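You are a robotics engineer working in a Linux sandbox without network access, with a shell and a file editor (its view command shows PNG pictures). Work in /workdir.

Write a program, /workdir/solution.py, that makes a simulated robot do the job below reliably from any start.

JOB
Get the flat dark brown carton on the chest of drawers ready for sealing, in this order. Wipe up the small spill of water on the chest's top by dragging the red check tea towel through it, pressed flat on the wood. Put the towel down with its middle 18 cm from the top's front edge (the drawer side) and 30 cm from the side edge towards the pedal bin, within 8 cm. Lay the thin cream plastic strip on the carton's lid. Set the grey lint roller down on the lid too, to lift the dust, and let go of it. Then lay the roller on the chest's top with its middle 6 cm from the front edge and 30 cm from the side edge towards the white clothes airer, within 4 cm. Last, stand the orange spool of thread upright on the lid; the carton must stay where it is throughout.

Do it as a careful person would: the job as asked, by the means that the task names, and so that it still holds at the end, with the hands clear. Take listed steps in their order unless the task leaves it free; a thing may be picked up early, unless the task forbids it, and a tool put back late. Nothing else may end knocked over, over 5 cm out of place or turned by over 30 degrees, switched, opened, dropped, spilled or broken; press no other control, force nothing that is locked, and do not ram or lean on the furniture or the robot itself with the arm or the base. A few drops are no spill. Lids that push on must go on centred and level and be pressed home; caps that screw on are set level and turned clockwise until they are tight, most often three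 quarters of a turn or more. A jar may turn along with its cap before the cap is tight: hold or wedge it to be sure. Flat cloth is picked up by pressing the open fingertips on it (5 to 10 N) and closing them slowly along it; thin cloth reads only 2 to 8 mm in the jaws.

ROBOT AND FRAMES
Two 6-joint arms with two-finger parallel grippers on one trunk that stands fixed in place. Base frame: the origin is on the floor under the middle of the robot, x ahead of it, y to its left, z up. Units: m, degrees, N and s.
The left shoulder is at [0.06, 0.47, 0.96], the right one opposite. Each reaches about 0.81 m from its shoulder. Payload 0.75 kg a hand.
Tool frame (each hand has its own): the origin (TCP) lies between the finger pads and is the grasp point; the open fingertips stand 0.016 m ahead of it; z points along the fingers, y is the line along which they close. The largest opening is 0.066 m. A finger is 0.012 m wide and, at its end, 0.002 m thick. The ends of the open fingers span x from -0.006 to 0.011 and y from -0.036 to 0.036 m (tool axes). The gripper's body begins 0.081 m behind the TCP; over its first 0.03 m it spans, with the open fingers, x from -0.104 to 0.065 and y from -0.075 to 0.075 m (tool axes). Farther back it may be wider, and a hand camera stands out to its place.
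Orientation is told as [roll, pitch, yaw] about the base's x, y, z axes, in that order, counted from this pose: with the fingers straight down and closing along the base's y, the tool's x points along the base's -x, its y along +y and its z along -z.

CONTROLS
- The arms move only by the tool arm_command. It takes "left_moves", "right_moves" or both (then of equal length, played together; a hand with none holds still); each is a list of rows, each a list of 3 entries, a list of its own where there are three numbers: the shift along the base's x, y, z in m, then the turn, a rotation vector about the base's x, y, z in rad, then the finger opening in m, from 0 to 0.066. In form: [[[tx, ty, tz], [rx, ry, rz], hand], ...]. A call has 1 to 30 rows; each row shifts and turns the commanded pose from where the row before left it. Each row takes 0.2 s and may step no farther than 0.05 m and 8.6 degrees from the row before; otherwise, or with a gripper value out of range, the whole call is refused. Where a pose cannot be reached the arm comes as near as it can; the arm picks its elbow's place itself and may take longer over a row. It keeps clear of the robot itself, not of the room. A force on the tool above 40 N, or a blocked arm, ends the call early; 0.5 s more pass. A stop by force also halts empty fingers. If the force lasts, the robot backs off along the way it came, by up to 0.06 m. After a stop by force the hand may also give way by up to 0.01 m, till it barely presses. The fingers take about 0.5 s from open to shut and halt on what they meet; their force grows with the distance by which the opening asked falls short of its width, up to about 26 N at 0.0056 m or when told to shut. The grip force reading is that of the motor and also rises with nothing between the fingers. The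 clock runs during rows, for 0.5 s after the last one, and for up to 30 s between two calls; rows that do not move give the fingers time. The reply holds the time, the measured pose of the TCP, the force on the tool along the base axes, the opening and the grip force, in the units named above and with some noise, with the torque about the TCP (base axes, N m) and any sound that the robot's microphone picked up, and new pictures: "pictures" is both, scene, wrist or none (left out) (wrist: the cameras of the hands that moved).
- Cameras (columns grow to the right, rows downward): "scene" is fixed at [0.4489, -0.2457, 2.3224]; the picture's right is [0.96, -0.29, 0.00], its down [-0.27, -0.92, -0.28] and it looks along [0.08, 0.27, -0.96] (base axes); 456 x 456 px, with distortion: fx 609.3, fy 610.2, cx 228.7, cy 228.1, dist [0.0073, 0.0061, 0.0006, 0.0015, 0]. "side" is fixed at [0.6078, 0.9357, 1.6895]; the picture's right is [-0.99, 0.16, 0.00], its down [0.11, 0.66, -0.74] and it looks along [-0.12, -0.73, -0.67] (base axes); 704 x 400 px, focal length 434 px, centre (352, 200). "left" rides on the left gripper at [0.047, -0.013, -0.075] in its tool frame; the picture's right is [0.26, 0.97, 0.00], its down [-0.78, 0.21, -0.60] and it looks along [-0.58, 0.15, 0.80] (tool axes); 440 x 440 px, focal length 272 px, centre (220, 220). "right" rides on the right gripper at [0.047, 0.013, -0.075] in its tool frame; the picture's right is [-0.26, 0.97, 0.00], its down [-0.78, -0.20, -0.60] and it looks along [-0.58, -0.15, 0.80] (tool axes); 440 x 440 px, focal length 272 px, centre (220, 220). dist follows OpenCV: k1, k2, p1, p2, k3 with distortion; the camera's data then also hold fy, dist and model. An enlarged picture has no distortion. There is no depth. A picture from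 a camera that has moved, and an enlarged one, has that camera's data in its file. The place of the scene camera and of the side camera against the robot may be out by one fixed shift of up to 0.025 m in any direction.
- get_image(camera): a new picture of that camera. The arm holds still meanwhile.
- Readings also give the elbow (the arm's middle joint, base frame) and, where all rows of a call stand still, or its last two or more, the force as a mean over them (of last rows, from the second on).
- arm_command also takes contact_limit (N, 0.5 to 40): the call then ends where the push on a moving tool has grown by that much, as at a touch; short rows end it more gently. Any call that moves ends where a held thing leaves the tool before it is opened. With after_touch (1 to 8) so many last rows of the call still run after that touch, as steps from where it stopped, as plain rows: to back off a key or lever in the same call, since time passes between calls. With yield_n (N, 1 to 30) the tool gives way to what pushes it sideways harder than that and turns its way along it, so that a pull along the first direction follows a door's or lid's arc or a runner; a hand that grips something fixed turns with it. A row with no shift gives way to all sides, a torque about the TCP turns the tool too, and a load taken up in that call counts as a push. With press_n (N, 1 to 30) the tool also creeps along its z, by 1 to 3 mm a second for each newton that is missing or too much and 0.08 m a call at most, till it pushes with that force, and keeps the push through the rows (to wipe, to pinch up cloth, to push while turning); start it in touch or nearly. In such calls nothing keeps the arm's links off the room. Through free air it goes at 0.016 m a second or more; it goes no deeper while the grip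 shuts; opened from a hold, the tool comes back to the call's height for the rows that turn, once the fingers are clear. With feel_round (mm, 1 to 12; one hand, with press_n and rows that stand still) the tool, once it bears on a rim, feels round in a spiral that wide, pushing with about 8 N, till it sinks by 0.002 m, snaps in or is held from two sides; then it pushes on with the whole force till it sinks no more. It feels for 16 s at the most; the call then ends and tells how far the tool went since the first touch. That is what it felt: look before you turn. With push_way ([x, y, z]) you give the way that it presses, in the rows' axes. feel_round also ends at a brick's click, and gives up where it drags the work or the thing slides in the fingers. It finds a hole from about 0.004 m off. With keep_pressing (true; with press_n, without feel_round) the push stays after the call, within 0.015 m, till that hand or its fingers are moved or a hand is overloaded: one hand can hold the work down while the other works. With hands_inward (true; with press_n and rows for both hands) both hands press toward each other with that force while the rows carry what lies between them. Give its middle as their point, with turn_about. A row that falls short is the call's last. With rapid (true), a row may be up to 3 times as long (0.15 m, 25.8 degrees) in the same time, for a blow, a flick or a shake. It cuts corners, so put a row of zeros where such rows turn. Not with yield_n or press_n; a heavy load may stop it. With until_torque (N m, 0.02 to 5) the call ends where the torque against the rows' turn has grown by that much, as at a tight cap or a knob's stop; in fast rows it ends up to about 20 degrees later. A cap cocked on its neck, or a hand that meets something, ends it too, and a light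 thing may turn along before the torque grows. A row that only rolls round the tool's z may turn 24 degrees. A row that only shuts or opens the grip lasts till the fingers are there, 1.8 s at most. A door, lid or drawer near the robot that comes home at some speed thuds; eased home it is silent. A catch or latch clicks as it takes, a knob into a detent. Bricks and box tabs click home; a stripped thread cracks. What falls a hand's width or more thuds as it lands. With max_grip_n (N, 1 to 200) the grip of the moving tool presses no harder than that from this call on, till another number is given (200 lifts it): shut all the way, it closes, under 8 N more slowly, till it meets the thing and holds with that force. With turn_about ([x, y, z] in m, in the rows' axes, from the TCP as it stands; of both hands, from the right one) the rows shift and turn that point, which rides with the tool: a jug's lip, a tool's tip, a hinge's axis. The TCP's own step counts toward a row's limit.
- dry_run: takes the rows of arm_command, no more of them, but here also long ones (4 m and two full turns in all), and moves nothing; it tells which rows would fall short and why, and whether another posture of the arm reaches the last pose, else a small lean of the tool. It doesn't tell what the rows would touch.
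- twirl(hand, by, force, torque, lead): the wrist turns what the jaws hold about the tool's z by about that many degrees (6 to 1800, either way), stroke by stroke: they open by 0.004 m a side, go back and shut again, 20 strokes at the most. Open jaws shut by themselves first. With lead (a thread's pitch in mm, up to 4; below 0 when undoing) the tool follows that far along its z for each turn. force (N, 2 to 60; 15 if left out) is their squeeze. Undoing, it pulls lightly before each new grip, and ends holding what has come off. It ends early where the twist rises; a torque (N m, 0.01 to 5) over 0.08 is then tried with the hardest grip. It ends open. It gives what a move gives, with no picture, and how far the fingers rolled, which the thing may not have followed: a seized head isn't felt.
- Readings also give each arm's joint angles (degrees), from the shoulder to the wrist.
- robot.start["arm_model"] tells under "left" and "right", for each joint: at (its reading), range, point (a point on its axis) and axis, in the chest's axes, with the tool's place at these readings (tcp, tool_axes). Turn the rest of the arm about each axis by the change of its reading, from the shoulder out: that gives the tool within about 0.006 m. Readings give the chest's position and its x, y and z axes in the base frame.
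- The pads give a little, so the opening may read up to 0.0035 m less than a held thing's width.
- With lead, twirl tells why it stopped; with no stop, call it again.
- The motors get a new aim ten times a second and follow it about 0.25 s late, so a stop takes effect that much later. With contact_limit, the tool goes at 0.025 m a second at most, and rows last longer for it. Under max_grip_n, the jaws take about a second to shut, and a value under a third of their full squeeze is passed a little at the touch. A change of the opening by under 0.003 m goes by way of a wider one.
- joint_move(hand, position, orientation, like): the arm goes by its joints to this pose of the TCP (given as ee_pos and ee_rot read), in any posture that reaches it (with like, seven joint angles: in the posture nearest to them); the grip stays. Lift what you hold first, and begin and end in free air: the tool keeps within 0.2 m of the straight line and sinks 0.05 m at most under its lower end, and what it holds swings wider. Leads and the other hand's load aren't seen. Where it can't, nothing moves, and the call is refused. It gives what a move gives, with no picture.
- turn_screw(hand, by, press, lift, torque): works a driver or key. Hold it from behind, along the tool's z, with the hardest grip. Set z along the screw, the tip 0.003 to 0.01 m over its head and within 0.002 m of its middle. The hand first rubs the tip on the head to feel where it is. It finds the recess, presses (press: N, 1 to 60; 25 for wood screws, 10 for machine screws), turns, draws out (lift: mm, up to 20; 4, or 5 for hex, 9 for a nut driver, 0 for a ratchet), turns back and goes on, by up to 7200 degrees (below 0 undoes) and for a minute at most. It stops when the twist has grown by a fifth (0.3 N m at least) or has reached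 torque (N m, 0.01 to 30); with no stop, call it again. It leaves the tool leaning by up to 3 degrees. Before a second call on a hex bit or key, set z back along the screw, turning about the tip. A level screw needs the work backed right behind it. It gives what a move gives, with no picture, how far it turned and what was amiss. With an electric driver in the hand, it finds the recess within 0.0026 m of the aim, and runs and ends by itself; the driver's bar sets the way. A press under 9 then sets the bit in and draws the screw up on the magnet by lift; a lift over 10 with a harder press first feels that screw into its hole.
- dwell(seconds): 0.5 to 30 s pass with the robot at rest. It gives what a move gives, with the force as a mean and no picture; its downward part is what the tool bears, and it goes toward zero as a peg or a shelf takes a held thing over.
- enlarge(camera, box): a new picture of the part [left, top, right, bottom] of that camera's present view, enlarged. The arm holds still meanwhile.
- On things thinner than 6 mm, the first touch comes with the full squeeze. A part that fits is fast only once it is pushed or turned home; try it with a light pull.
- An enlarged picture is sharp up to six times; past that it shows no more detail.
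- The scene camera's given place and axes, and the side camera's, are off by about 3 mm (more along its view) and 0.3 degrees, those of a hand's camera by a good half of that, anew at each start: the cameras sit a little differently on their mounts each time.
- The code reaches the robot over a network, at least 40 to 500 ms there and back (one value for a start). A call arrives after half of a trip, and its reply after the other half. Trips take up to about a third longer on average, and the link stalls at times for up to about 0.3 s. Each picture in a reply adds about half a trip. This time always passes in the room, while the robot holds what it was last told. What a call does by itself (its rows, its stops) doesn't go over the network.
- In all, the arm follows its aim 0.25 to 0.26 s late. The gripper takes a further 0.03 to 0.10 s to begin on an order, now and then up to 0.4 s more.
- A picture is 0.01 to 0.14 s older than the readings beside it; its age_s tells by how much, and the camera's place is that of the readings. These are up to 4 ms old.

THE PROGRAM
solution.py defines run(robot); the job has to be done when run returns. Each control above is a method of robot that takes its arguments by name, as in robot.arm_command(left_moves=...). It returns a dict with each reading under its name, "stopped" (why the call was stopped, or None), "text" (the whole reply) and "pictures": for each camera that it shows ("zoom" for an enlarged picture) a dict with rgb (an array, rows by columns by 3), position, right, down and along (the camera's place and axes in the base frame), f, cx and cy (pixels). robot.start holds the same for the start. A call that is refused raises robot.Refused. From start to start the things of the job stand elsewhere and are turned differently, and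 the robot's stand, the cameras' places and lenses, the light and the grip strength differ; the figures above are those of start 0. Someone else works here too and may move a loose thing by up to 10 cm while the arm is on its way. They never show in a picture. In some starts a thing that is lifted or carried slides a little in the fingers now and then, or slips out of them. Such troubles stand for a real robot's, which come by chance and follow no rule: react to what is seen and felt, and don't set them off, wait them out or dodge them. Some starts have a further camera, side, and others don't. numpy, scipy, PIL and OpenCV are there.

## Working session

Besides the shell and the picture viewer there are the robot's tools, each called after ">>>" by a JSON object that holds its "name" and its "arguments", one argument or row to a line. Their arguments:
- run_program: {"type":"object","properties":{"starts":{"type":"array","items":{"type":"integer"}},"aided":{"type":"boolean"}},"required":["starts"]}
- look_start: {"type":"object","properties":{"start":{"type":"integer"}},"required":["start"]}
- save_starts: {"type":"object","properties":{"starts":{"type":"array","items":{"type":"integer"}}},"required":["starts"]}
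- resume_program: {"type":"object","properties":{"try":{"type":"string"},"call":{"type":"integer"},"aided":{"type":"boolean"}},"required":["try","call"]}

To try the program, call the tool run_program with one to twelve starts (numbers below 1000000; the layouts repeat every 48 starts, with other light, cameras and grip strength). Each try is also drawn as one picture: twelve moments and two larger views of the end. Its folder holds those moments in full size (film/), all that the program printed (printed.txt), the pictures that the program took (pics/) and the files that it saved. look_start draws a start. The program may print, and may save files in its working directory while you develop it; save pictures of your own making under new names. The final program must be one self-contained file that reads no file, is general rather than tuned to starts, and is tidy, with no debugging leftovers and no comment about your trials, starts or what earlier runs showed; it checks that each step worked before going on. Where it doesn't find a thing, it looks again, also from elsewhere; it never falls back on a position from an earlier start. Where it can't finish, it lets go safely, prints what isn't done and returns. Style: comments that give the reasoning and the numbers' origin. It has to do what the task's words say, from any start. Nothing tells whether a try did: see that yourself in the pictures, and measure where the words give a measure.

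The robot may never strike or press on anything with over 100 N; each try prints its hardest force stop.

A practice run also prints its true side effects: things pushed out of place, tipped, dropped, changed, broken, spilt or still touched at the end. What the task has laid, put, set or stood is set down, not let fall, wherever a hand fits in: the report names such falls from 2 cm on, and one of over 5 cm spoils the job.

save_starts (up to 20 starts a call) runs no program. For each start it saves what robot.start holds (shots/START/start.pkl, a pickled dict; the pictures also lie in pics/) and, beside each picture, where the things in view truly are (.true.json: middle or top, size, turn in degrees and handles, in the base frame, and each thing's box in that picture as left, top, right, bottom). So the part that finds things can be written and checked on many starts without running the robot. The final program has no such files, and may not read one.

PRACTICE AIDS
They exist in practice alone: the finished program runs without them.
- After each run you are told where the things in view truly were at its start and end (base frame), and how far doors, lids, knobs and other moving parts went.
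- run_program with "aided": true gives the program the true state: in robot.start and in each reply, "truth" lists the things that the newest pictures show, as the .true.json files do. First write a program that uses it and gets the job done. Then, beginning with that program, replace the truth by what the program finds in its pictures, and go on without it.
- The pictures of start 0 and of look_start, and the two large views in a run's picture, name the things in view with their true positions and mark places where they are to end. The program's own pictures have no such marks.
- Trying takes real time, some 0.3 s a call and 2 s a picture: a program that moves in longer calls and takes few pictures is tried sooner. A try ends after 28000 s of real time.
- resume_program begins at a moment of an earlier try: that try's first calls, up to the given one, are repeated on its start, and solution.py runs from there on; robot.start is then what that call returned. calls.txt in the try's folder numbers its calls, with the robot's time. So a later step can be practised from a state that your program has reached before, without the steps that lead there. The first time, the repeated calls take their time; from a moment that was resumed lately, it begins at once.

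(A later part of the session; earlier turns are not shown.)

```bash
cd /workdir/dev; cat src/80_job.py; cat build.py tail_dev.py lg.sh; ls
```

```text
# ------------------------------------------------------------------ the job
TRIES = 6        # for each step, relays and second looks included
WET = 0.015      # water is duller than this even under glare; the wood's own grain is not


class Job:
    def __init__(self, robot):
        self.arms = {side: Arm(robot, side) for side in SHOULDER}
        self.eyes = Eyes(robot, self.arms)
        self.holding = None      # the arm that holds something, and the height at which it took it up

    @property
    def room(self):
        return self.eyes.room

    def ready(self, side):
        """The arm, calibrated and with the other one out of its way; None if the room must be looked at again."""
        for other in self.arms.values():
            if other.side != side:
                other.park()
        return self.arms[side] if self.eyes.calibrate(side) else None

    # ---- the towel
    def drag(self, places, turns):
        """Pinches the towel at the first place and drags it through the others, pressed on the wood."""
        plan = plan_drag(self.room, places, turns)
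        if plan is None:
            raise GiveUp("no hand can drag the towel there")
        side, stations = plan
        dbg('drag', self, side, stations)  #DBG
        arm, start = self.ready(side), stations[0]
        if arm is None:
            return False
        pattern = Pattern(self.eyes.scene, self.room.sheet, self.room.towel)
        arm.travel(start.shifted(-HOVER * start.R[:, 2]), opening=0.06, pause=1, pictures="both")
        if not pattern.unmoved(View(arm.reply["pictures"]["scene"], self.eyes.move)):
            return False
        down = dict(push_way=[0, 0, -1])
        for force in (7, 9):
            arm.settle(start.shifted(0.02 * UP), 0.006, tries=2, speed=0.08, opening=0.06)
            arm.follow(start.shifted(0.001 * UP), speed=0.04)
            arm.follow(pause=5, press_n=force, **down)
            arm.follow(pause=12, opening=0.0, press_n=force, **down)
            # A fold reads 0.002 m, empty jaws 0.0003. Unpinched, the cloth still follows the pressing tips.
            dbg('pinch', arm)  #DBG
            if arm.gap > 0.001 or force == 9:
                break
            arm.settle(start.shifted(0.025 * UP), 0.012, tries=2, speed=0.08)
        for station in stations[1:]:
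            for _ in range(2):
                if not arm.follow(station.shifted((arm.pose.p[2] - station.p[2]) * UP), speed=0.05, press_n=5, **down):
                    break
        arm.follow(arm.pose.shifted(0.012 * UP))
        arm.follow(pause=4, opening=0.045)
        arm.settle(arm.pose.shifted(0.03 * UP), 0.015, tries=2, speed=0.08)
        return True

    def find_spill(self):
        """The middle of the spill and how dull it is; the hand cameras look if the scene camera shows none."""
        eyes, room = self.eyes, self.room
        wet = eyes.wet(eyes.scene)
        for left in (0, 0.2, -0.2):
            if wet.max() > WET:
                break
            point = room.at((0.1, left))
            arm = self.ready(min(SHOULDER, key=lambda side: np.linalg.norm(point - SHOULDER[side])))
            if arm is not None:
                arm.travel(plan_look(arm.side, point, 0, 0), pause=1, pictures="wrist")
                wet = eyes.wet(arm.view(), finger_mask(arm.view(), arm))
        if wet.max() <= WET:
            raise GiveUp("the spill is not to be seen")
        labels = ndimage.label(wet > wet.max() / 2)[0]
        return labels == labels.flat[np.argmax(wet)], wet.max()

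    def wipe(self):
        eyes, room = self.eyes, self.room
        patch, dull = self.find_spill()
        for _ in range(TRIES):
            spill, middle = room.sheet.flat[patch].mean(0), eyes.towel_middle()
            dbg('spill', spill, dull, patch.sum())  #DBG
            # Led by a corner, the towel swings round and spares the things along the front edge. The
            # corner is the one near the spill and far from the roller, pressed 0.04 m inside its hems.
            inner = room.sheet.flat[ndimage.distance_transform_edt(room.towel) * room.sheet.cell > 0.04]
            cost = 1.5 * np.linalg.norm(inner - spill, axis=1) - 2 * np.linalg.norm(inner - middle, axis=1)
            if ROLLER in room.things:
                cost -= 0.3 * np.linalg.norm(inner - room.chest.local(room.things[ROLLER].p)[:2], axis=1)
            corner = inner[np.argmin(cost)]
            # The strokes cover the spill's length; the way back stops short, to leave the roller's goal bare.
            strokes = [spill + (0, left) for left in (0.005, 0.025, -0.025, 0.01)]
            places = [corner] + strokes + [corner + (-0.02, 0.05)]
            # A sheet dragged at r from its middle turns by r x d / (r^2 + g^2), g being 0.155 m for this towel.
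            r = corner - middle
            turns = [np.degrees((r[0] * d[1] - r[1] * d[0]) / (r @ r + 0.155 ** 2)) for d in places - corner]
            dragged = self.drag(places, turns)
            eyes.survey()
            left = eyes.wet(eyes.scene)[patch]
            dbg('left', left.max(), np.mean(left > dull / 2), np.mean(room.towel[patch]))  #DBG
            if dragged and np.mean(left > max(dull / 2, WET)) < 0.05:
                return
        raise GiveUp("the water would not come off")

    def put_towel(self):
        """Pulls the towel to its place. It is aimed 0.05 m behind and left of the goal, to keep it off
        the things along the front edge and off the roller's goal."""
        eyes, room = self.eyes, self.room
        for _ in range(TRIES):
            middle = eyes.towel_middle()
            if np.linalg.norm(middle - TOWEL_GOAL) < TOWEL_WITHIN - 0.018:
                return
            way = TOWEL_GOAL + (0.04, 0.025) - middle
            # Pulled on the line through its middle, near the leading hem, it neither turns nor rucks up.
            inner = room.sheet.flat[ndimage.distance_transform_edt(room.towel) * room.sheet.cell > 0.05]
            along, across = ((inner - middle) @ unit(v) for v in (way, way[::-1] * (1, -1)))
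            lead = inner[np.argmax(along - 3 * np.abs(across))]
            self.drag([lead, lead + way], [0, 0])
            eyes.survey()
        raise GiveUp("the towel would not go to its place")

    # ---- the other things
    def locate(self, kind):
        """Makes sure that the thing's pose is known: if the scene camera missed it, the hands go and look."""
        eyes, room = self.eyes, self.room
        if kind not in room.things:
            eyes.survey()
        for place in ((0.06, -0.3), (0.06, -0.1), (0.25, -0.26), (0.06, 0.2)):
            if kind in room.things:
                return
            point = room.at(place)
            arm = self.ready(min(SHOULDER, key=lambda side: np.linalg.norm(point - SHOULDER[side])))
            if arm is not None:
                arm.travel(plan_look(arm.side, point, 0, 0), pause=1, pictures="wrist")
                view = arm.view()
                pose, score = search(view, kind, arm.white, eyes.places(view, kind), finger_mask(view, arm))
                if score > SEEN:
                    room.things[kind] = pose
        if kind not in room.things:
            raise GiveUp(f"the {kind.name} is not to be seen")

    def pick(self, arm, kind, plan):
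        """Looks once more from close by, takes the thing and lifts it. Returns its pose in the hand, or None."""
        room, thing = self.room, self.room.things[kind]
        hand = thing @ plan.grip
        arm.travel(hand.shifted(-HOVER * hand.R[:, 2]), opening=OPEN, pause=1, pictures="wrist")
        view = arm.view()
        seen, score = refine(view, kind, thing, 0.015, 5, finger_mask(view, arm), 0.04)
        dbg('hover', self, arm, kind, thing, seen, score)  #DBG
        if score < 0.2:
            return None
        thing = room.things[kind] = seen
        hand = thing @ plan.grip
        back = -hand.R[:, 2]
        arm.follow(hand.shifted(0.075 * back), opening=plan.gap, pause=2)
        for height, within in ((0.04, 0.004), (0.015, 0.003), (0, 0.003)):
            arm.settle(hand.shifted(height * back), within, tries=3, speed=0.06)
        dbg('at', self, arm, kind, hand)  #DBG
        arm.follow(pause=5, opening=max(kind.width - 0.008, 0))
        arm.follow(pause=1, opening=0.0)
        held = arm.pose.inverse() @ thing
        dbg('closed', self, arm, kind)  #DBG
        if abs(arm.gap - kind.width) > 0.008:
            self.release(arm, plan.gap)
            return None
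        self.holding = arm, kind, held
        over = lifted(hand, thing, kind)
        if (arm.follow(hand.shifted(0.035 * UP), speed=0.06) or arm.follow(over, speed=0.12)
                or arm.pose.p[2] < over.p[2] - 0.012 and arm.follow(over)):
            dbg('lost', arm)  #DBG
        return held

    def holds(self, arm, kind):
        return abs(arm.gap - kind.width) < 0.008

    def release(self, arm, gap):
        """Opens slowly, takes the load off the fingertips and draws the hand back along its fingers."""
        arm.opening = arm.gap - 0.006 if arm.gap > 0.006 else arm.opening
        arm.follow(pause=5, opening=gap)
        self.holding = None
        start = arm.pose
        arm.follow(start.shifted(0.012 * UP), speed=0.04)
        arm.follow(start.shifted(0.012 * UP - 0.06 * start.R[:, 2]), speed=0.08)

    def place(self, arm, kind, plan, held):
        """Carries the thing to the plan's target and sets it down. Tells whether it stayed in the hand till then."""
        hand = plan.target @ held.inverse()
        if self.holds(arm, kind):
            arm.follow(lifted(hand, plan.target, kind), speed=0.15)
        for height, within, tries in ((0.025, 0.004, 2), (0.009, 0.003, 2), (0, 0.003, 1)):
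            if self.holds(arm, kind):
                arm.settle(hand.shifted(height * UP), within, tries, speed=0.07)
        dbg('down', self, arm, kind, hand)  #DBG
        if not self.holds(arm, kind):
            self.holding = None
            return False
        self.release(arm, plan.gap)
        self.room.things[kind] = plan.target
        return True

    def move(self, kind, spots, there):
        """Sets the thing down on one of spots(), by way of the top if no single grasp will do, until there(pose)."""
        room = self.room
        for _ in range(TRIES):
            self.locate(kind)
            final = spots()
            plan, direct = plan_move(room, kind, final), True
            if plan is None or plan.cost > final.cost.min() + 22:
                relay = plan_move(room, kind, with_sequel(kind, room.relay_spots(kind), final))
                # The second grasp has its own risk, which is taken as a cost of 6.
                if relay is not None and (plan is None or relay.cost + 6 < plan.cost):
                    plan, direct = relay, False
            if plan is None:
                raise GiveUp(f"no hand can take the {kind.name} from where it is to its place")
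            dbg('plan', self, kind, plan, direct)  #DBG
            arm = self.ready(plan.side)
            held = arm and self.pick(arm, kind, plan)
            placed = held and self.place(arm, kind, plan, held)
            self.eyes.survey()
            self.locate(kind)
            if placed and direct and there(room.things[kind]):
                return
        raise GiveUp(f"the {kind.name} did not get to its place")

    def rests_on_lid(self, kind, pose):
        return self.room.on_lid(pose) and self.room.margin(kind, pose, True) > 0.003

    def roller_spots(self):
        return with_sequel(ROLLER, self.room.lid_spots(ROLLER), self.room.goal_spots())

    def strip_spots(self):
        """The strip leaves the roller the part of the lid that the roller will need."""
        spots = self.room.lid_spots(STRIP)
        if ROLLER not in self.room.things:
            return spots
        later = self.roller_spots()
        plan = plan_move(self.room, ROLLER, later)
        roller = plan.target if plan else later.poses[np.argmin(later.cost)]
        near = np.min([box_distance(spots.poses.world(skin(STRIP)), *b).min(-1) for b in boxes_of(ROLLER, roller)], 0)
        return spots.plus(2 * cramp(near, 0.035))

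    def lay_strip(self):
        self.move(STRIP, self.strip_spots, lambda pose: self.rests_on_lid(STRIP, pose))

    def dust_lid(self):
        self.move(ROLLER, self.roller_spots, lambda pose: self.rests_on_lid(ROLLER, pose))

    def lay_roller(self):
        goal = self.room.at(ROLLER_GOAL)
        self.move(ROLLER, self.room.goal_spots,
                  lambda pose: not self.room.on_lid(pose) and np.linalg.norm((pose.p - goal)[:2]) < ROLLER_WITHIN - 0.008)

    def stand_spool(self):
        self.move(SPOOL, lambda: self.room.lid_spots(SPOOL), lambda pose: self.rests_on_lid(SPOOL, pose) and pose.R[2, 0] > 0.7)


def run(robot):
    job = Job(robot)
    todo = [("wipe up the spill", job.wipe), ("put the towel in its place", job.put_towel),
            ("lay the strip on the lid", job.lay_strip), ("set the roller on the lid", job.dust_lid),
            ("lay the roller in its place", job.lay_roller), ("stand the spool on the lid", job.stand_spool)]
    try:
        job.eyes.survey()
        while todo:
            todo[0][1]()
            dbg('done', todo[0][0])  #DBG
            todo.pop(0)
    except (GiveUp, robot.Refused) as trouble:
        print(f"Stopped: {trouble}. Not done: {'; '.join(name for name, _ in todo)}.")
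    else:
        print("All done.")
"""Concatenates src/ into a program. build.py dev|final [out]"""
import sys,glob,re
def text(dev):
    t=''.join(open(f).read() for f in sorted(glob.glob('/workdir/dev/src/*.py')))
    if not dev: t=''.join(l for l in t.splitlines(True) if '#DBG' not in l)
    return t
def module():
    import types; m=types.ModuleType('S'); sys.modules['S']=m; m.dbg=lambda *a,**k:None; exec(compile(text(True),'S','exec'),m.__dict__); open('/workdir/dev/S','w').write(text(True)); return m
if __name__=='__main__':
    dev=sys.argv[1]!='final'; t=text(dev); a=sys.argv[2:]+[None]*3
    if dev: t+=f'\nSKIP,UPTO={a[0] or 0},{a[1] or 6}\n'+open('/workdir/dev/tail_dev.py').read()+(open('/workdir/dev/'+a[2]).read() if a[2] else '')
    open('/workdir/solution.py','w').write(t)
# ---- development only
import pickle, time, traceback
class Rec:
    log=[]; T={}; n=0; t0=time.time(); clock=0
    def __init__(s,r): s.r=r; s.start=r.start; s.Refused=r.Refused; s.note('start',{},r.start)
    def note(s,name,kw,r):
        for t in r.get('truth',[]): Rec.T[t['name']]=t
        Rec.clock=r.get('clock',Rec.clock)
        if r.get('pictures'): Rec.log.append((name,Rec.n,dict(Rec.T),r))
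    def __getattr__(s,name):
        def f(**kw):
            r=getattr(s.r,name)(**kw); Rec.n+=1; s.note(name,kw,r); return r
        return f
NAMES={'strip':'plastic strip','roller':'lint roller','spool':'thread spool','carton':'brown carton'}
ST={}
def say(*a):
    with open('log.txt','a') as f: print(f'{Rec.n:3d} {Rec.clock:5.1f}',*a,file=f)
def mm(v): return '['+' '.join(f'{x*1000:.0f}' for x in v)+']'
def tshift():
    c=Rec.T.get('chest of drawers top'); return ST['room'].chest.p-(np.array(c['top'])-[0.223,0,0]) if c else None
def terr(kind,pose):
    t=Rec.T.get(NAMES[kind.name])
    if t is None or pose is None or 'room' not in ST or tshift() is None: return ''
    a=(pose.yaw-t['yaw']+90)%180-90
    return f"err{mm(pose.p-tshift()-t['centre'])}"+(f' {a:.0f}deg' if kind is not SPOOL else '')+f" tilt{t['tilt']}"
def tuv(name):
    t=Rec.T.get(name); c=Rec.T.get('chest of drawers top')
    return '' if not t or not c else mm(np.array(t['centre'])-np.array(c['top'])+[0.223,0,0])+f"y{t.get('yaw','')} t{t.get('tilt','')}"
def inhand(arm):
    k=ST.get('kind')
    if k is None or tshift() is None or NAMES[k.name] not in Rec.T: return ''
    t=Rec.T[NAMES[k.name]]; d=arm.pose.local(np.array(t['centre'])+tshift())
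    c=Rec.T.get('brown carton'); cm=np.linalg.norm(np.array(c['centre'])-ST.setdefault('c0',np.array(c['centre']))) if c else 0
    return (f"IN{mm(d)}t{t['tilt']}y{t['yaw']:.0f}" if np.linalg.norm(d)<0.15 else '')+(f' CARTON{cm*1000:.0f}' if cm>0.0015 else '')
def dbg(tag,*a):
    if tag=='move':
        arm,goal,n,opt=a; r=arm.reply; h=arm.side
        e='' if goal is None else f"e{mm(arm.pose.p-goal.p)} {Rotation.from_matrix(arm.pose.R@goal.R.T).magnitude()*57.3:.1f}d"
        say('    mv',h[0],n,mm(ST['room'].chest.local(arm.pose.p)) if 'room' in ST else '',e,'F',np.round(r[h+'_wrist_force']).astype(int).tolist(),'g',r[h+'_finger_gap'],f'r{Posture(h,arm.reading).reach:.3f}',opt.get('press_n',''),opt.get('contact_limit',''),inhand(arm),('STOP '+r['stopped']) if r['stopped'] else '')
    elif tag=='find':
        e,k,p,s=a; ST['room']=e.room; say('  find',k.name,f'{s:.2f}',terr(k,p))
    elif tag=='survey':
        e=a[0]; ST['room']=e.room; say('survey towel',mm(e.towel_middle()),'true',tuv('red check tea towel'),'carton',terr(BOX,e.room.carton),tuv('brown carton'),*[f'| {k} {tuv(NAMES[k])}' for k in('strip','roller','spool')],f'real{time.time()-Rec.t0:.0f}')
        Rec.log.append(('survey',Rec.n,dict(Rec.T),dict(chest=(e.room.chest.p,e.room.chest.R),move=e.move.p,white=e.white)))
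    elif tag=='sight': arm,x,m,st=a; say('  sight',arm.side,np.degrees(x[:3]).round(1),mm(x[3:]),f'{m:.2f}',st)
    elif tag=='calibrated': say('  cal',(a[0].errors*[1,.6,.6,3,2,2.5,15,15,4]).round(1).tolist(),'shift',mm(tshift()) if tshift() is not None else '')
    elif tag=='plan':
        j,k,p,d=a; ST['kind']=k; r=j.room; h=r.things[k]@p.grip; g=p.target@p.grip
        say('plan',k.name,p.side,'' if d else 'RELAY',f"c{p.cost:.0f} g{p.gap*1000:.0f} x{p.grip.p[0]*1000:.0f} t{np.degrees(np.arccos(-h.R[2,2])):.0f} l{abs(np.degrees(np.arcsin(h.R[2,1]))):.0f} r{Posture(p.side,h).reach:.2f}/{Posture(p.side,g).reach:.2f} >{mm(r.chest.local(p.target.p))} y{p.target.yaw:.0f}")
    elif tag=='hover':
        j,arm,k,old,new,s=a; say('  hover',k.name,f'{s:.2f}','moved',mm(new.p-old.p),terr(k,new))
        Rec.log.append(('hover',Rec.n,dict(Rec.T),dict(kind=k.name,side=arm.side,errors=arm.errors,reply=arm.reply,old=(old.p,old.R),shift=tshift())))
    elif tag in('at','down'): j,arm,k,h=a; say(' ',tag,'off(tool)',mm(h.local(arm.pose.p)),tuv(NAMES[k.name]))
    elif tag=='closed': j,arm,k=a; say('  closed',arm.gap,tuv(NAMES[k.name]))
    elif tag=='pinch': say('  pinch',a[0].gap)
    elif tag=='lost': say('  LOST',a[0].reply['stopped'])
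    elif tag=='drag': j,side,st=a; say('drag',side,*[f"{mm(j.room.chest.local(s.p)[:2])}y{heading(s.R[:,1])-90:.0f}t{np.degrees(np.arccos(-s.R[2,2])):.0f}r{Posture(side,s).reach:.2f}" for s in st])
    else: say(tag,*a)
for _n in ('wipe','put_towel','lay_strip','dust_lid','lay_roller','stand_spool')[:SKIP]+('wipe','put_towel','lay_strip','dust_lid','lay_roller','stand_spool')[UPTO:]: setattr(Job,_n,lambda s:None)
_run=run
def run(robot):
    try: _run(Rec(robot))
    except Exception: say(traceback.format_exc()); print(traceback.format_exc()[-600:])
    finally: pickle.dump(Rec.log,open('log.pkl','wb')); say(f'end real{time.time()-Rec.t0:.0f} cpu{time.process_time():.0f}')
#!/bin/bash
# brief log of a run
grep -v -e "   mv " -e "  sight" -e " done " /workdir/runs/$1/log.txt | sed -e 's/survey towel.*| strip/sv strip/' -e 's/ real[0-9]*$//' | awk '{k=$0; sub(/^ *[0-9]+ +[0-9.]+/,"",k)} $3=="find"{ if (seen[$4 $5]++) next } {print}' | cut -c1-${2:-170}
S
__pycache__
build.py
common.py
errmodel.py
fake.py
handerr.pkl
handerr.py
lg.sh
overview.py
shifts.pkl
src
stats.py
t2.py
t_arm.py
t_cal.py
t_chest.py
t_plan.py
t_spill.py
t_spill0.py
t_things.py
tail_dev.py
v_held.py
v_hover.py
wipeview.py
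x_pics.py
x_shape.py
xlib.py
```

```bash
cd /workdir/dev; for f in common.py t_plan.py t_cal.py v_hover.py fake.py t_things.py; do echo "=== $f"; cat $f; done; ls /workdir/runs
```

```text
=== common.py
import pickle, json, glob, os, numpy as np, cv2
from PIL import Image
def load(s):
    d=pickle.load(open(f'/workdir/shots/{s}/start.pkl','rb'))
    T={}
    for f in glob.glob(f'/workdir/shots/{s}/pics/*.true.json'):
        for t in json.load(open(f))['things']: T[t['name']]=t
    return d,T
def starts(): return sorted(int(x) for x in os.listdir('/workdir/shots'))
def sheet(ims,cols,path,labels=None):
    h=max(i.shape[0] for i in ims); w=max(i.shape[1] for i in ims)
    rows=(len(ims)+cols-1)//cols
    S=np.zeros((rows*h,cols*w,3),np.uint8)
    for k,i in enumerate(ims):
        if i.ndim==2: i=np.dstack([i]*3)
        i=np.ascontiguousarray(i).astype(np.uint8).copy()
        if labels: cv2.putText(i,str(labels[k]),(4,16),0,0.55,(0,255,255),2)
        S[k//cols*h:k//cols*h+i.shape[0],k%cols*w:k%cols*w+i.shape[1]]=i
    Image.fromarray(S).save(path)
def proj(p,P):
    P=np.asarray(P,float); d=P-p['position']
    z=d@p['along']; x=d@p['right']/z; y=d@p['down']/z
    if 'dist' in p and p['dist'] is not None:
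        k1,k2,p1,p2,k3=p['dist']; r2=x*x+y*y; k=1+k1*r2+k2*r2**2+k3*r2**3
        x,y=x*k+2*p1*x*y+p2*(r2+2*x*x), y*k+p1*(r2+2*y*y)+2*p2*x*y
    return np.stack([p['f']*x+p['cx'],p.get('fy',p['f'])*y+p['cy']],-1)
def rect(p,x0,x1,y0,y1,z,res):
    xs=np.arange(x1,x0,-res); ys=np.arange(y1,y0,-res)
    X,Y=np.meshgrid(xs,ys,indexing='ij')
    uv=proj(p,np.dstack([X,Y,np.full_like(X,z)])).astype(np.float32)-0.5
    return cv2.remap(p['rgb'],uv[...,0],uv[...,1],cv2.INTER_CUBIC)
=== t_plan.py
from common import *; import build,time,sys; S=build.module()
def room_of(T):
    O=np.array(T['chest of drawers top']['top'])-[0.223,0,0]; r=S.Room(S.flat(*O,0))
    P=lambda n:S.flat(*T[n]['centre'],T[n]['yaw'])
    r.carton=P('brown carton'); r.things={S.STRIP:P('plastic strip'),S.ROLLER:P('lint roller'),S.SPOOL:S.SPOOL.resting(0,*T['thread spool']['centre'][:2],0.95,0)}
    f=r.sheet.flat; r.towel=(f[...,0]>0.085)&(f[...,0]<0.385)&(f[...,1]>-0.07)&(f[...,1]<0.35)
    return r
def say(r,k,p):
    if p is None: return f'{k.name}: NONE'
    h=r.things[k]@p.grip; g=p.target@p.grip; z=h.R[:,2]; t=r.chest.local(p.target.p)
    return f"{k.name[:3]} {p.side[0]} c{p.cost:2.0f} g{p.gap*1000:.0f} x{p.grip.p[0]*1000:.0f} t{np.degrees(np.arccos(-z[2])):.0f} l{abs(np.degrees(np.arcsin(h.R[2,1]))):.0f} r{S.Posture(p.side,h).reach*100:.0f}/{S.Posture(p.side,g).reach*100:.0f} >{t[0]*100:.0f},{t[1]*100:.0f},{p.target.yaw:.0f}"
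def do(r,k,sp,o):
    p=S.plan_move(r,k,sp)
    if p is None or p.cost-sp.cost.min()>22:
        q=S.plan_move(r,k,S.with_sequel(k,r.relay_spots(k),sp))
        if q and (p is None or q.cost+6<p.cost):
            o.append('RELAY '+say(r,k,q)); r.things[k]=q.target; p=S.plan_move(r,k,sp)
    o.append(say(r,k,p)); r.things[k]=p.target
if __name__=='__main__':
  for s in (range(36) if len(sys.argv)<2 else map(int,sys.argv[1:])):
    d,T=load(s); t=time.time(); r=room_of(T); o=[]
    rs=S.with_sequel(S.ROLLER,r.lid_spots(S.ROLLER),r.goal_spots())
    pr=S.plan_move(r,S.ROLLER,rs)
    sp=r.lid_spots(S.STRIP)
    if pr: sp=sp.plus(S.cramp(np.min([S.box_distance(sp.poses.world(S.skin(S.STRIP)),*b).min(-1) for b in S.boxes_of(S.ROLLER,pr.target)],0),0.04))
    do(r,S.STRIP,sp,o)
    do(r,S.ROLLER,S.with_sequel(S.ROLLER,r.lid_spots(S.ROLLER),r.goal_spots()),o)
    do(r,S.ROLLER,r.goal_spots(),o); do(r,S.SPOOL,r.lid_spots(S.SPOOL),o)
    print(s,' | '.join(o),f'{time.time()-t:.0f}s',flush=True)
=== t_cal.py
from common import *; import build,time,sys; S=build.module()
np.set_printoptions(precision=1,suppress=True,linewidth=200)
ims=[];L=[]
for s in [1,29,3,7]:
    log=pickle.load(open(f'../runs/005_start{s}/log.pkl','rb')); T={t['name']:t for t in log[0][1]['truth']}
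    sc=[r for t,r in log if t=='scene'][0]['pictures']['scene']; ch,mv=S.find_chest(sc)
    z=S.View([r for t,r in log if t=='towel'][0]['pictures']['zoom'],mv); sh=S.Sheet(ch,(0,-0.4),(0.446,0.4),0.002)
    tw,white=S.find_towel(z,sh); pat=S.Pattern(z,sh,tw)
    O=np.array(T['chest of drawers top']['top'])-[0.223,0,0]; c=T['brown carton']
    blocks=[S.flat(*(np.array(c['centre'])+ch.p-O),c['yaw']).world(S.box(*S.CARTON))]
    for h in('left','right'):
        R=[r for t,r in log if t=='pose' and h in r['pictures']]; out=[]
        for r in R:
            a=S.Arm(type('R',(),{'start':r}),h); t=time.time()
            x,W,m=pat.sight(a,blocks); out.append((a,x,W,m,time.time()-t))
        good=[o for o in out if o[3]>0.7]
        A=S.Arm(type('R',(),{'start':r}),h)
        fl=np.diag(np.r_[[np.radians(0.3)]*3,[0.0015]*3]**2)
        for a,x,W,m,_ in good: A.note(a.reply); A.learn(x,np.linalg.inv(np.linalg.inv(W+np.eye(6))+fl))
        print(s,h,'shift',(ch.p-O)[:2]*1000,'err',A.errors*[1,.6,.6,3,2,2.5,15,15,4])
        for a,x,W,m,dt in out:
            e=x-A.error(a.reading); sd=np.sqrt(np.diag(np.linalg.inv(W+np.eye(6)))) if W is not None else np.zeros(6)
            if m<0.8 or np.abs(e[3:]).max()>0.004: print(f'   m {m:.2f} res',np.degrees(e[:3]),e[3:]*1000,'sd',np.degrees(sd[:3]),sd[3:]*1000,round(dt,1))
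        E=np.array([x-A.error(a.reading) for a,x,*_ in good]); print('   n',len(good),len(out),'rms',np.degrees(E[:,:3].std(0)).round(2).tolist(),E[:,3:].std(0)*1000,'median match',np.median([o[3] for o in out]).round(2))
        a=out[0][0]; a.errors=A.errors; v=a.view(); im=a.reply['pictures'][h]['rgb'].copy(); fm=S.finger_mask(v,a); im[fm]=im[fm]//2+np.array([0,0,90],np.uint8)
        q=np.round(v.pixels(pat.cells[pat.lines>0.7])).astype(int); q=q[(q>=0).all(1)&(q<440).all(1)]; im[q[:,1],q[:,0]]=(0,255,0); ims.append(im)
sheet(ims,4,'../v/t.png')
=== v_hover.py
from common import *; import sys,build; S=build.module()
K={k.name:k for k in(S.STRIP,S.ROLLER,S.SPOOL)}; N={'strip':'plastic strip','roller':'lint roller','spool':'thread spool'}
def hovers(runs,kind=None):
    for run in runs:
        log=pickle.load(open(f'/workdir/runs/{run}/log.pkl','rb')); last=None
        for name,n,T,r in log:
            if name!='hover' or kind and r['kind']!=kind: continue
            key=(r['kind'],tuple(np.round(r['old'][0]/0.02)))
            if key==last: continue
            last=key
            class R: start=r['reply']
            arm=S.Arm(R,r['side']); arm.errors=r['errors']
            yield run,n,T,r,arm,K[r['kind']],S.Pose(*r['old'])
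def draw(im,v,k,p,c):
    for part in k.parts: cv2.polylines(im,[np.round(v.pixels(S.outline(p.world(part.corners),v.camera.p,80)[0])).astype(np.int32)],True,c,1)
if __name__=='__main__':
    ims=[];L=[]
    for run,n,T,r,arm,k,old in hovers(sys.argv[2:],sys.argv[1] if sys.argv[1]!='all' else None):
        v=arm.view(); im=r['reply']['pictures'][arm.side]['rgb'].copy()
        new,sc=S.refine(v,k,old,0.015,5,S.finger_mask(v,arm),0.04)
        draw(im,v,k,old,(255,0,0)); draw(im,v,k,new,(0,255,0)); ims.append(im[:300]); L.append(f'{run[4:]} {n} {sc:.2f}')
    sheet(ims,4,'../v/t.png',L)
=== fake.py
"""Stand-in robot for smoke tests: ideal arms, frozen scene; each step is entered once."""
from common import *; import sys,importlib.util,os
from scipy.spatial.transform import Rotation as Rot
os.makedirs('/tmp/fk',exist_ok=True); os.chdir('/tmp/fk'); open('log.txt','w')
sp=importlib.util.spec_from_file_location('solution','/workdir/solution.py'); S=importlib.util.module_from_spec(sp); sys.modules['solution']=S; sp.loader.exec_module(S)
class Fake:
    class Refused(Exception): pass
    def __init__(s,n):
        s.start,T=load(n); s.start['truth']=list(T.values()); s.st=dict(s.start); s.sc=s.start['pictures']['scene']; s.P={}; s.cam={}; s.w=0.026
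        for h in('left','right'):
            s.P[h]=S.Pose(np.array(s.st[h+'_ee_pos']),Rot.from_euler('xyz',s.st[h+'_ee_rot'],degrees=True).as_matrix()@S.DOWN); s.cam[h]=s.P[h].inverse()@S.View(s.start['pictures'][h]).camera
    def render(s,pos,R,f,cx,cy,n,z):
        u,v=np.meshgrid(np.arange(n)+.5,np.arange(n)+.5); d=np.dstack([(u-cx)/f,(v-cy)/f,0*u+1])@R.T
        W=pos+d*((z-pos[2])/np.minimum(d[...,2],-0.01))[...,None]; q=proj(s.sc,W).astype(np.float32)-.5
        return dict(rgb=cv2.remap(s.sc['rgb'],q[...,0],q[...,1],cv2.INTER_CUBIC),position=pos,right=R[:,0],down=R[:,1],along=R[:,2],f=f,cx=cx,cy=cy)
    def get_image(s,camera): return {'pictures':{camera:s.start['pictures'][camera]}}
    def enlarge(s,camera,box):
        c=S.View(s.sc).camera; k=456/(box[2]-box[0]); return {'pictures':{'zoom':s.render(c.p,c.R,s.sc['f']*k,(s.sc['cx']-box[0])*k,(s.sc['cy']-box[1])*k,456,0.95)}}
    def arm_command(s,pictures='none',**kw):
        pics={}
        for h in s.P:
            if h+'_moves' not in kw: continue
            assert 1<=len(kw[h+'_moves'])<=30
            for t,r,g in kw[h+'_moves']:
                assert np.linalg.norm(t)<=0.05 and np.linalg.norm(r)<=np.radians(8.6) and 0<=g<=0.066,(t,r,g)
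                s.P[h]=s.P[h].twisted(np.r_[r,t]); s.st['clock']+=0.2
            s.st['clock']+=0.7
            s.st.update({h+'_ee_pos':s.P[h].p,h+'_ee_rot':Rot.from_matrix(s.P[h].R@S.DOWN).as_euler('xyz',True),h+'_finger_gap':max(g,s.w)})
            c=s.P[h]@s.cam[h]
            if pictures!='none': pics[h]=s.render(c.p,c.R,272,220,220,440,0.96)
        if pictures=='both': pics['scene']=s.sc
        return dict(s.st,pictures=pics,stopped=None)
f=Fake(int(sys.argv[1])); job=S.Job(S.Rec(f)); S.TRIES=1; job.eyes.survey()
for step,w in(('wipe',0.002),('put_towel',0.002),('lay_strip',0.014),('dust_lid',0.026),('lay_roller',0.026),('stand_spool',0.026)):
    f.w=w
    try: getattr(job,step)()
    except S.GiveUp as e: print(step,e)
=== t_things.py
from common import *; import build,time,sys; S=build.module()
sh=pickle.load(open('shifts.pkl','rb')); ims=[]; L=[]
for s in (range(36) if len(sys.argv)<2 else map(int,sys.argv[1:])):
    d,T=load(s); t=time.time(); O=np.array(T['chest of drawers top']['top'])-[0.223,0,0]
    v=S.View(d['pictures']['scene'],S.Pose(sh[s],np.eye(3))); ch=S.flat(*O,0)
    sheet_=S.Sheet(ch,(0,-0.4),(0.446,0.4),0.002)
    tw,white=S.find_towel(v,sheet_); c=sheet_.flat[tw].mean(0)
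    out=f'{s:2d} tw {((c+O[:2]-T["red check tea towel"]["centre"][:2])*1000).round()} {tw.sum()*4e-6:.3f}'
    pl=S.Sheet(ch,(0,-0.4),(0.446,0.4),0.008).points(0.95).reshape(-1,3)
    res={}
    def rep(k,n,p,sc):
        global out
        res[k]=p
        if p is None: out+=f' | {k.name} none'; return
        if n in T:
            e=(p.p-T[n]['centre'])*1000; a=(p.yaw-T[n]['yaw']+90)%180-90
            out+=f' | {k.name[:3]} {sc:.2f} {e[0]:5.1f} {e[1]:5.1f}'+(f' {a:4.1f}' if k is not S.SPOOL else ' up' if p.R[2,0]>.7 else ' LIE')
    car,sc=S.search(v,S.BOX,white,pl); rep(S.BOX,'brown carton',car,sc)
    pl=S.Sheet(ch,(0,-0.4),(0.446,0.4),0.004).points(0.95).reshape(-1,3)
    on=np.all(np.abs(car.local(pl)[:,:2])<S.CARTON[:2]/2,1); vis=v.sample(S.covers(v,car.world(S.box(*S.CARTON))),pl+[0,0,0.02])<0.5
    pl=np.vstack([pl[vis&~on],pl[on]+[0,0,0.075]])
    pl=pl[sheet_.sample(tw,pl)<0.5]
    for k,n in((S.ROLLER,'lint roller'),(S.STRIP,'plastic strip'),(S.SPOOL,'thread spool')): rep(k,n,*S.search(v,k,white,pl))
    print(out,round(time.time()-t,1))
    im=cv2.resize(d['pictures']['scene']['rgb'],None,fx=1,fy=1).copy()
    for k,p in res.items():
        if p is None: continue
        for part in k.parts: cv2.polylines(im,[np.round(v.pixels(S.outline(p.world(part.corners),v.camera.p,80)[0])).astype(np.int32)],True,(0,255,0),1)
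    e=tw&~S.ndimage.binary_erosion(tw); q=np.round(v.pixels(sheet_.points(0.952)[e])).astype(int).clip(0,455); im[q[:,1],q[:,0]]=(0,0,255)
    ims.append(im); L.append(s)
sheet(ims[:12],4,'../v/t.png',L)
003_start0
004_start0
004_start20
004_start5
005_start1
005_start29
005_start3
005_start7
006_start11
006_start17
006_start6
006_start9
007_start0
007_start3
008_start0
008_start3
009_start3
010_start3
011_start1
011_start10
011_start2
011_start6
011_start7
011_start9
012_start3
```

View /workdir/runs/008_start3/film.png

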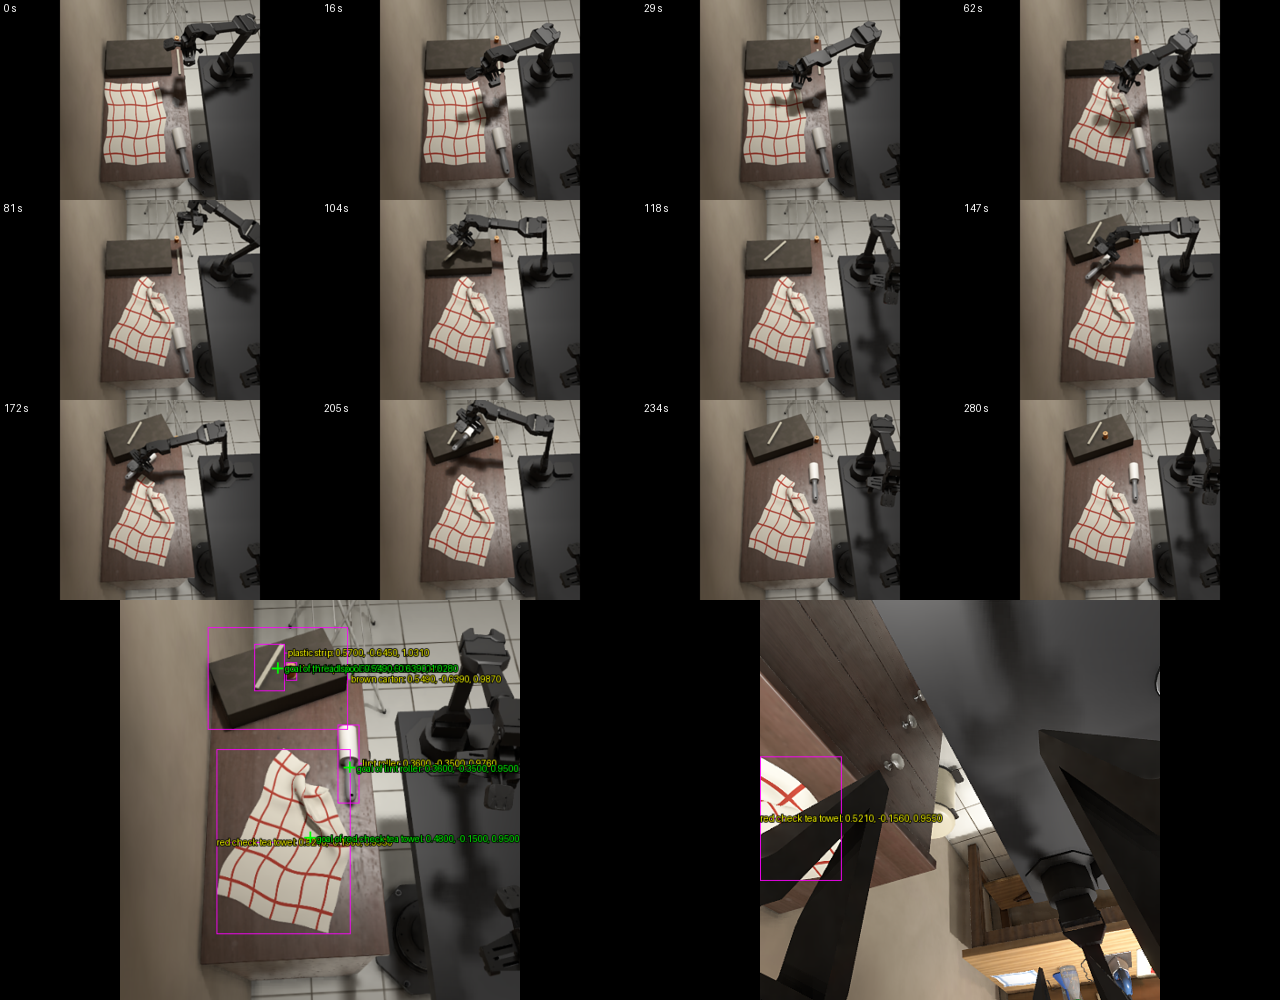

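```bash
cd /workdir/dev; git init -q . 2>/dev/null; git add -A src *.py lg.sh >/dev/null 2>&1; git commit -qm "before planned changes" 2>&1 | tail -1; python v_hover.py all 008_start0 008_start3 010_start3 011_start1 011_start10 011_start2 011_start6 011_start9 && python -c "
from PIL import Image; print(Image.open('/workdir/v/t.png').size)"
```

```text
bash: line 85: git: command not found
(1760, 1500)
```

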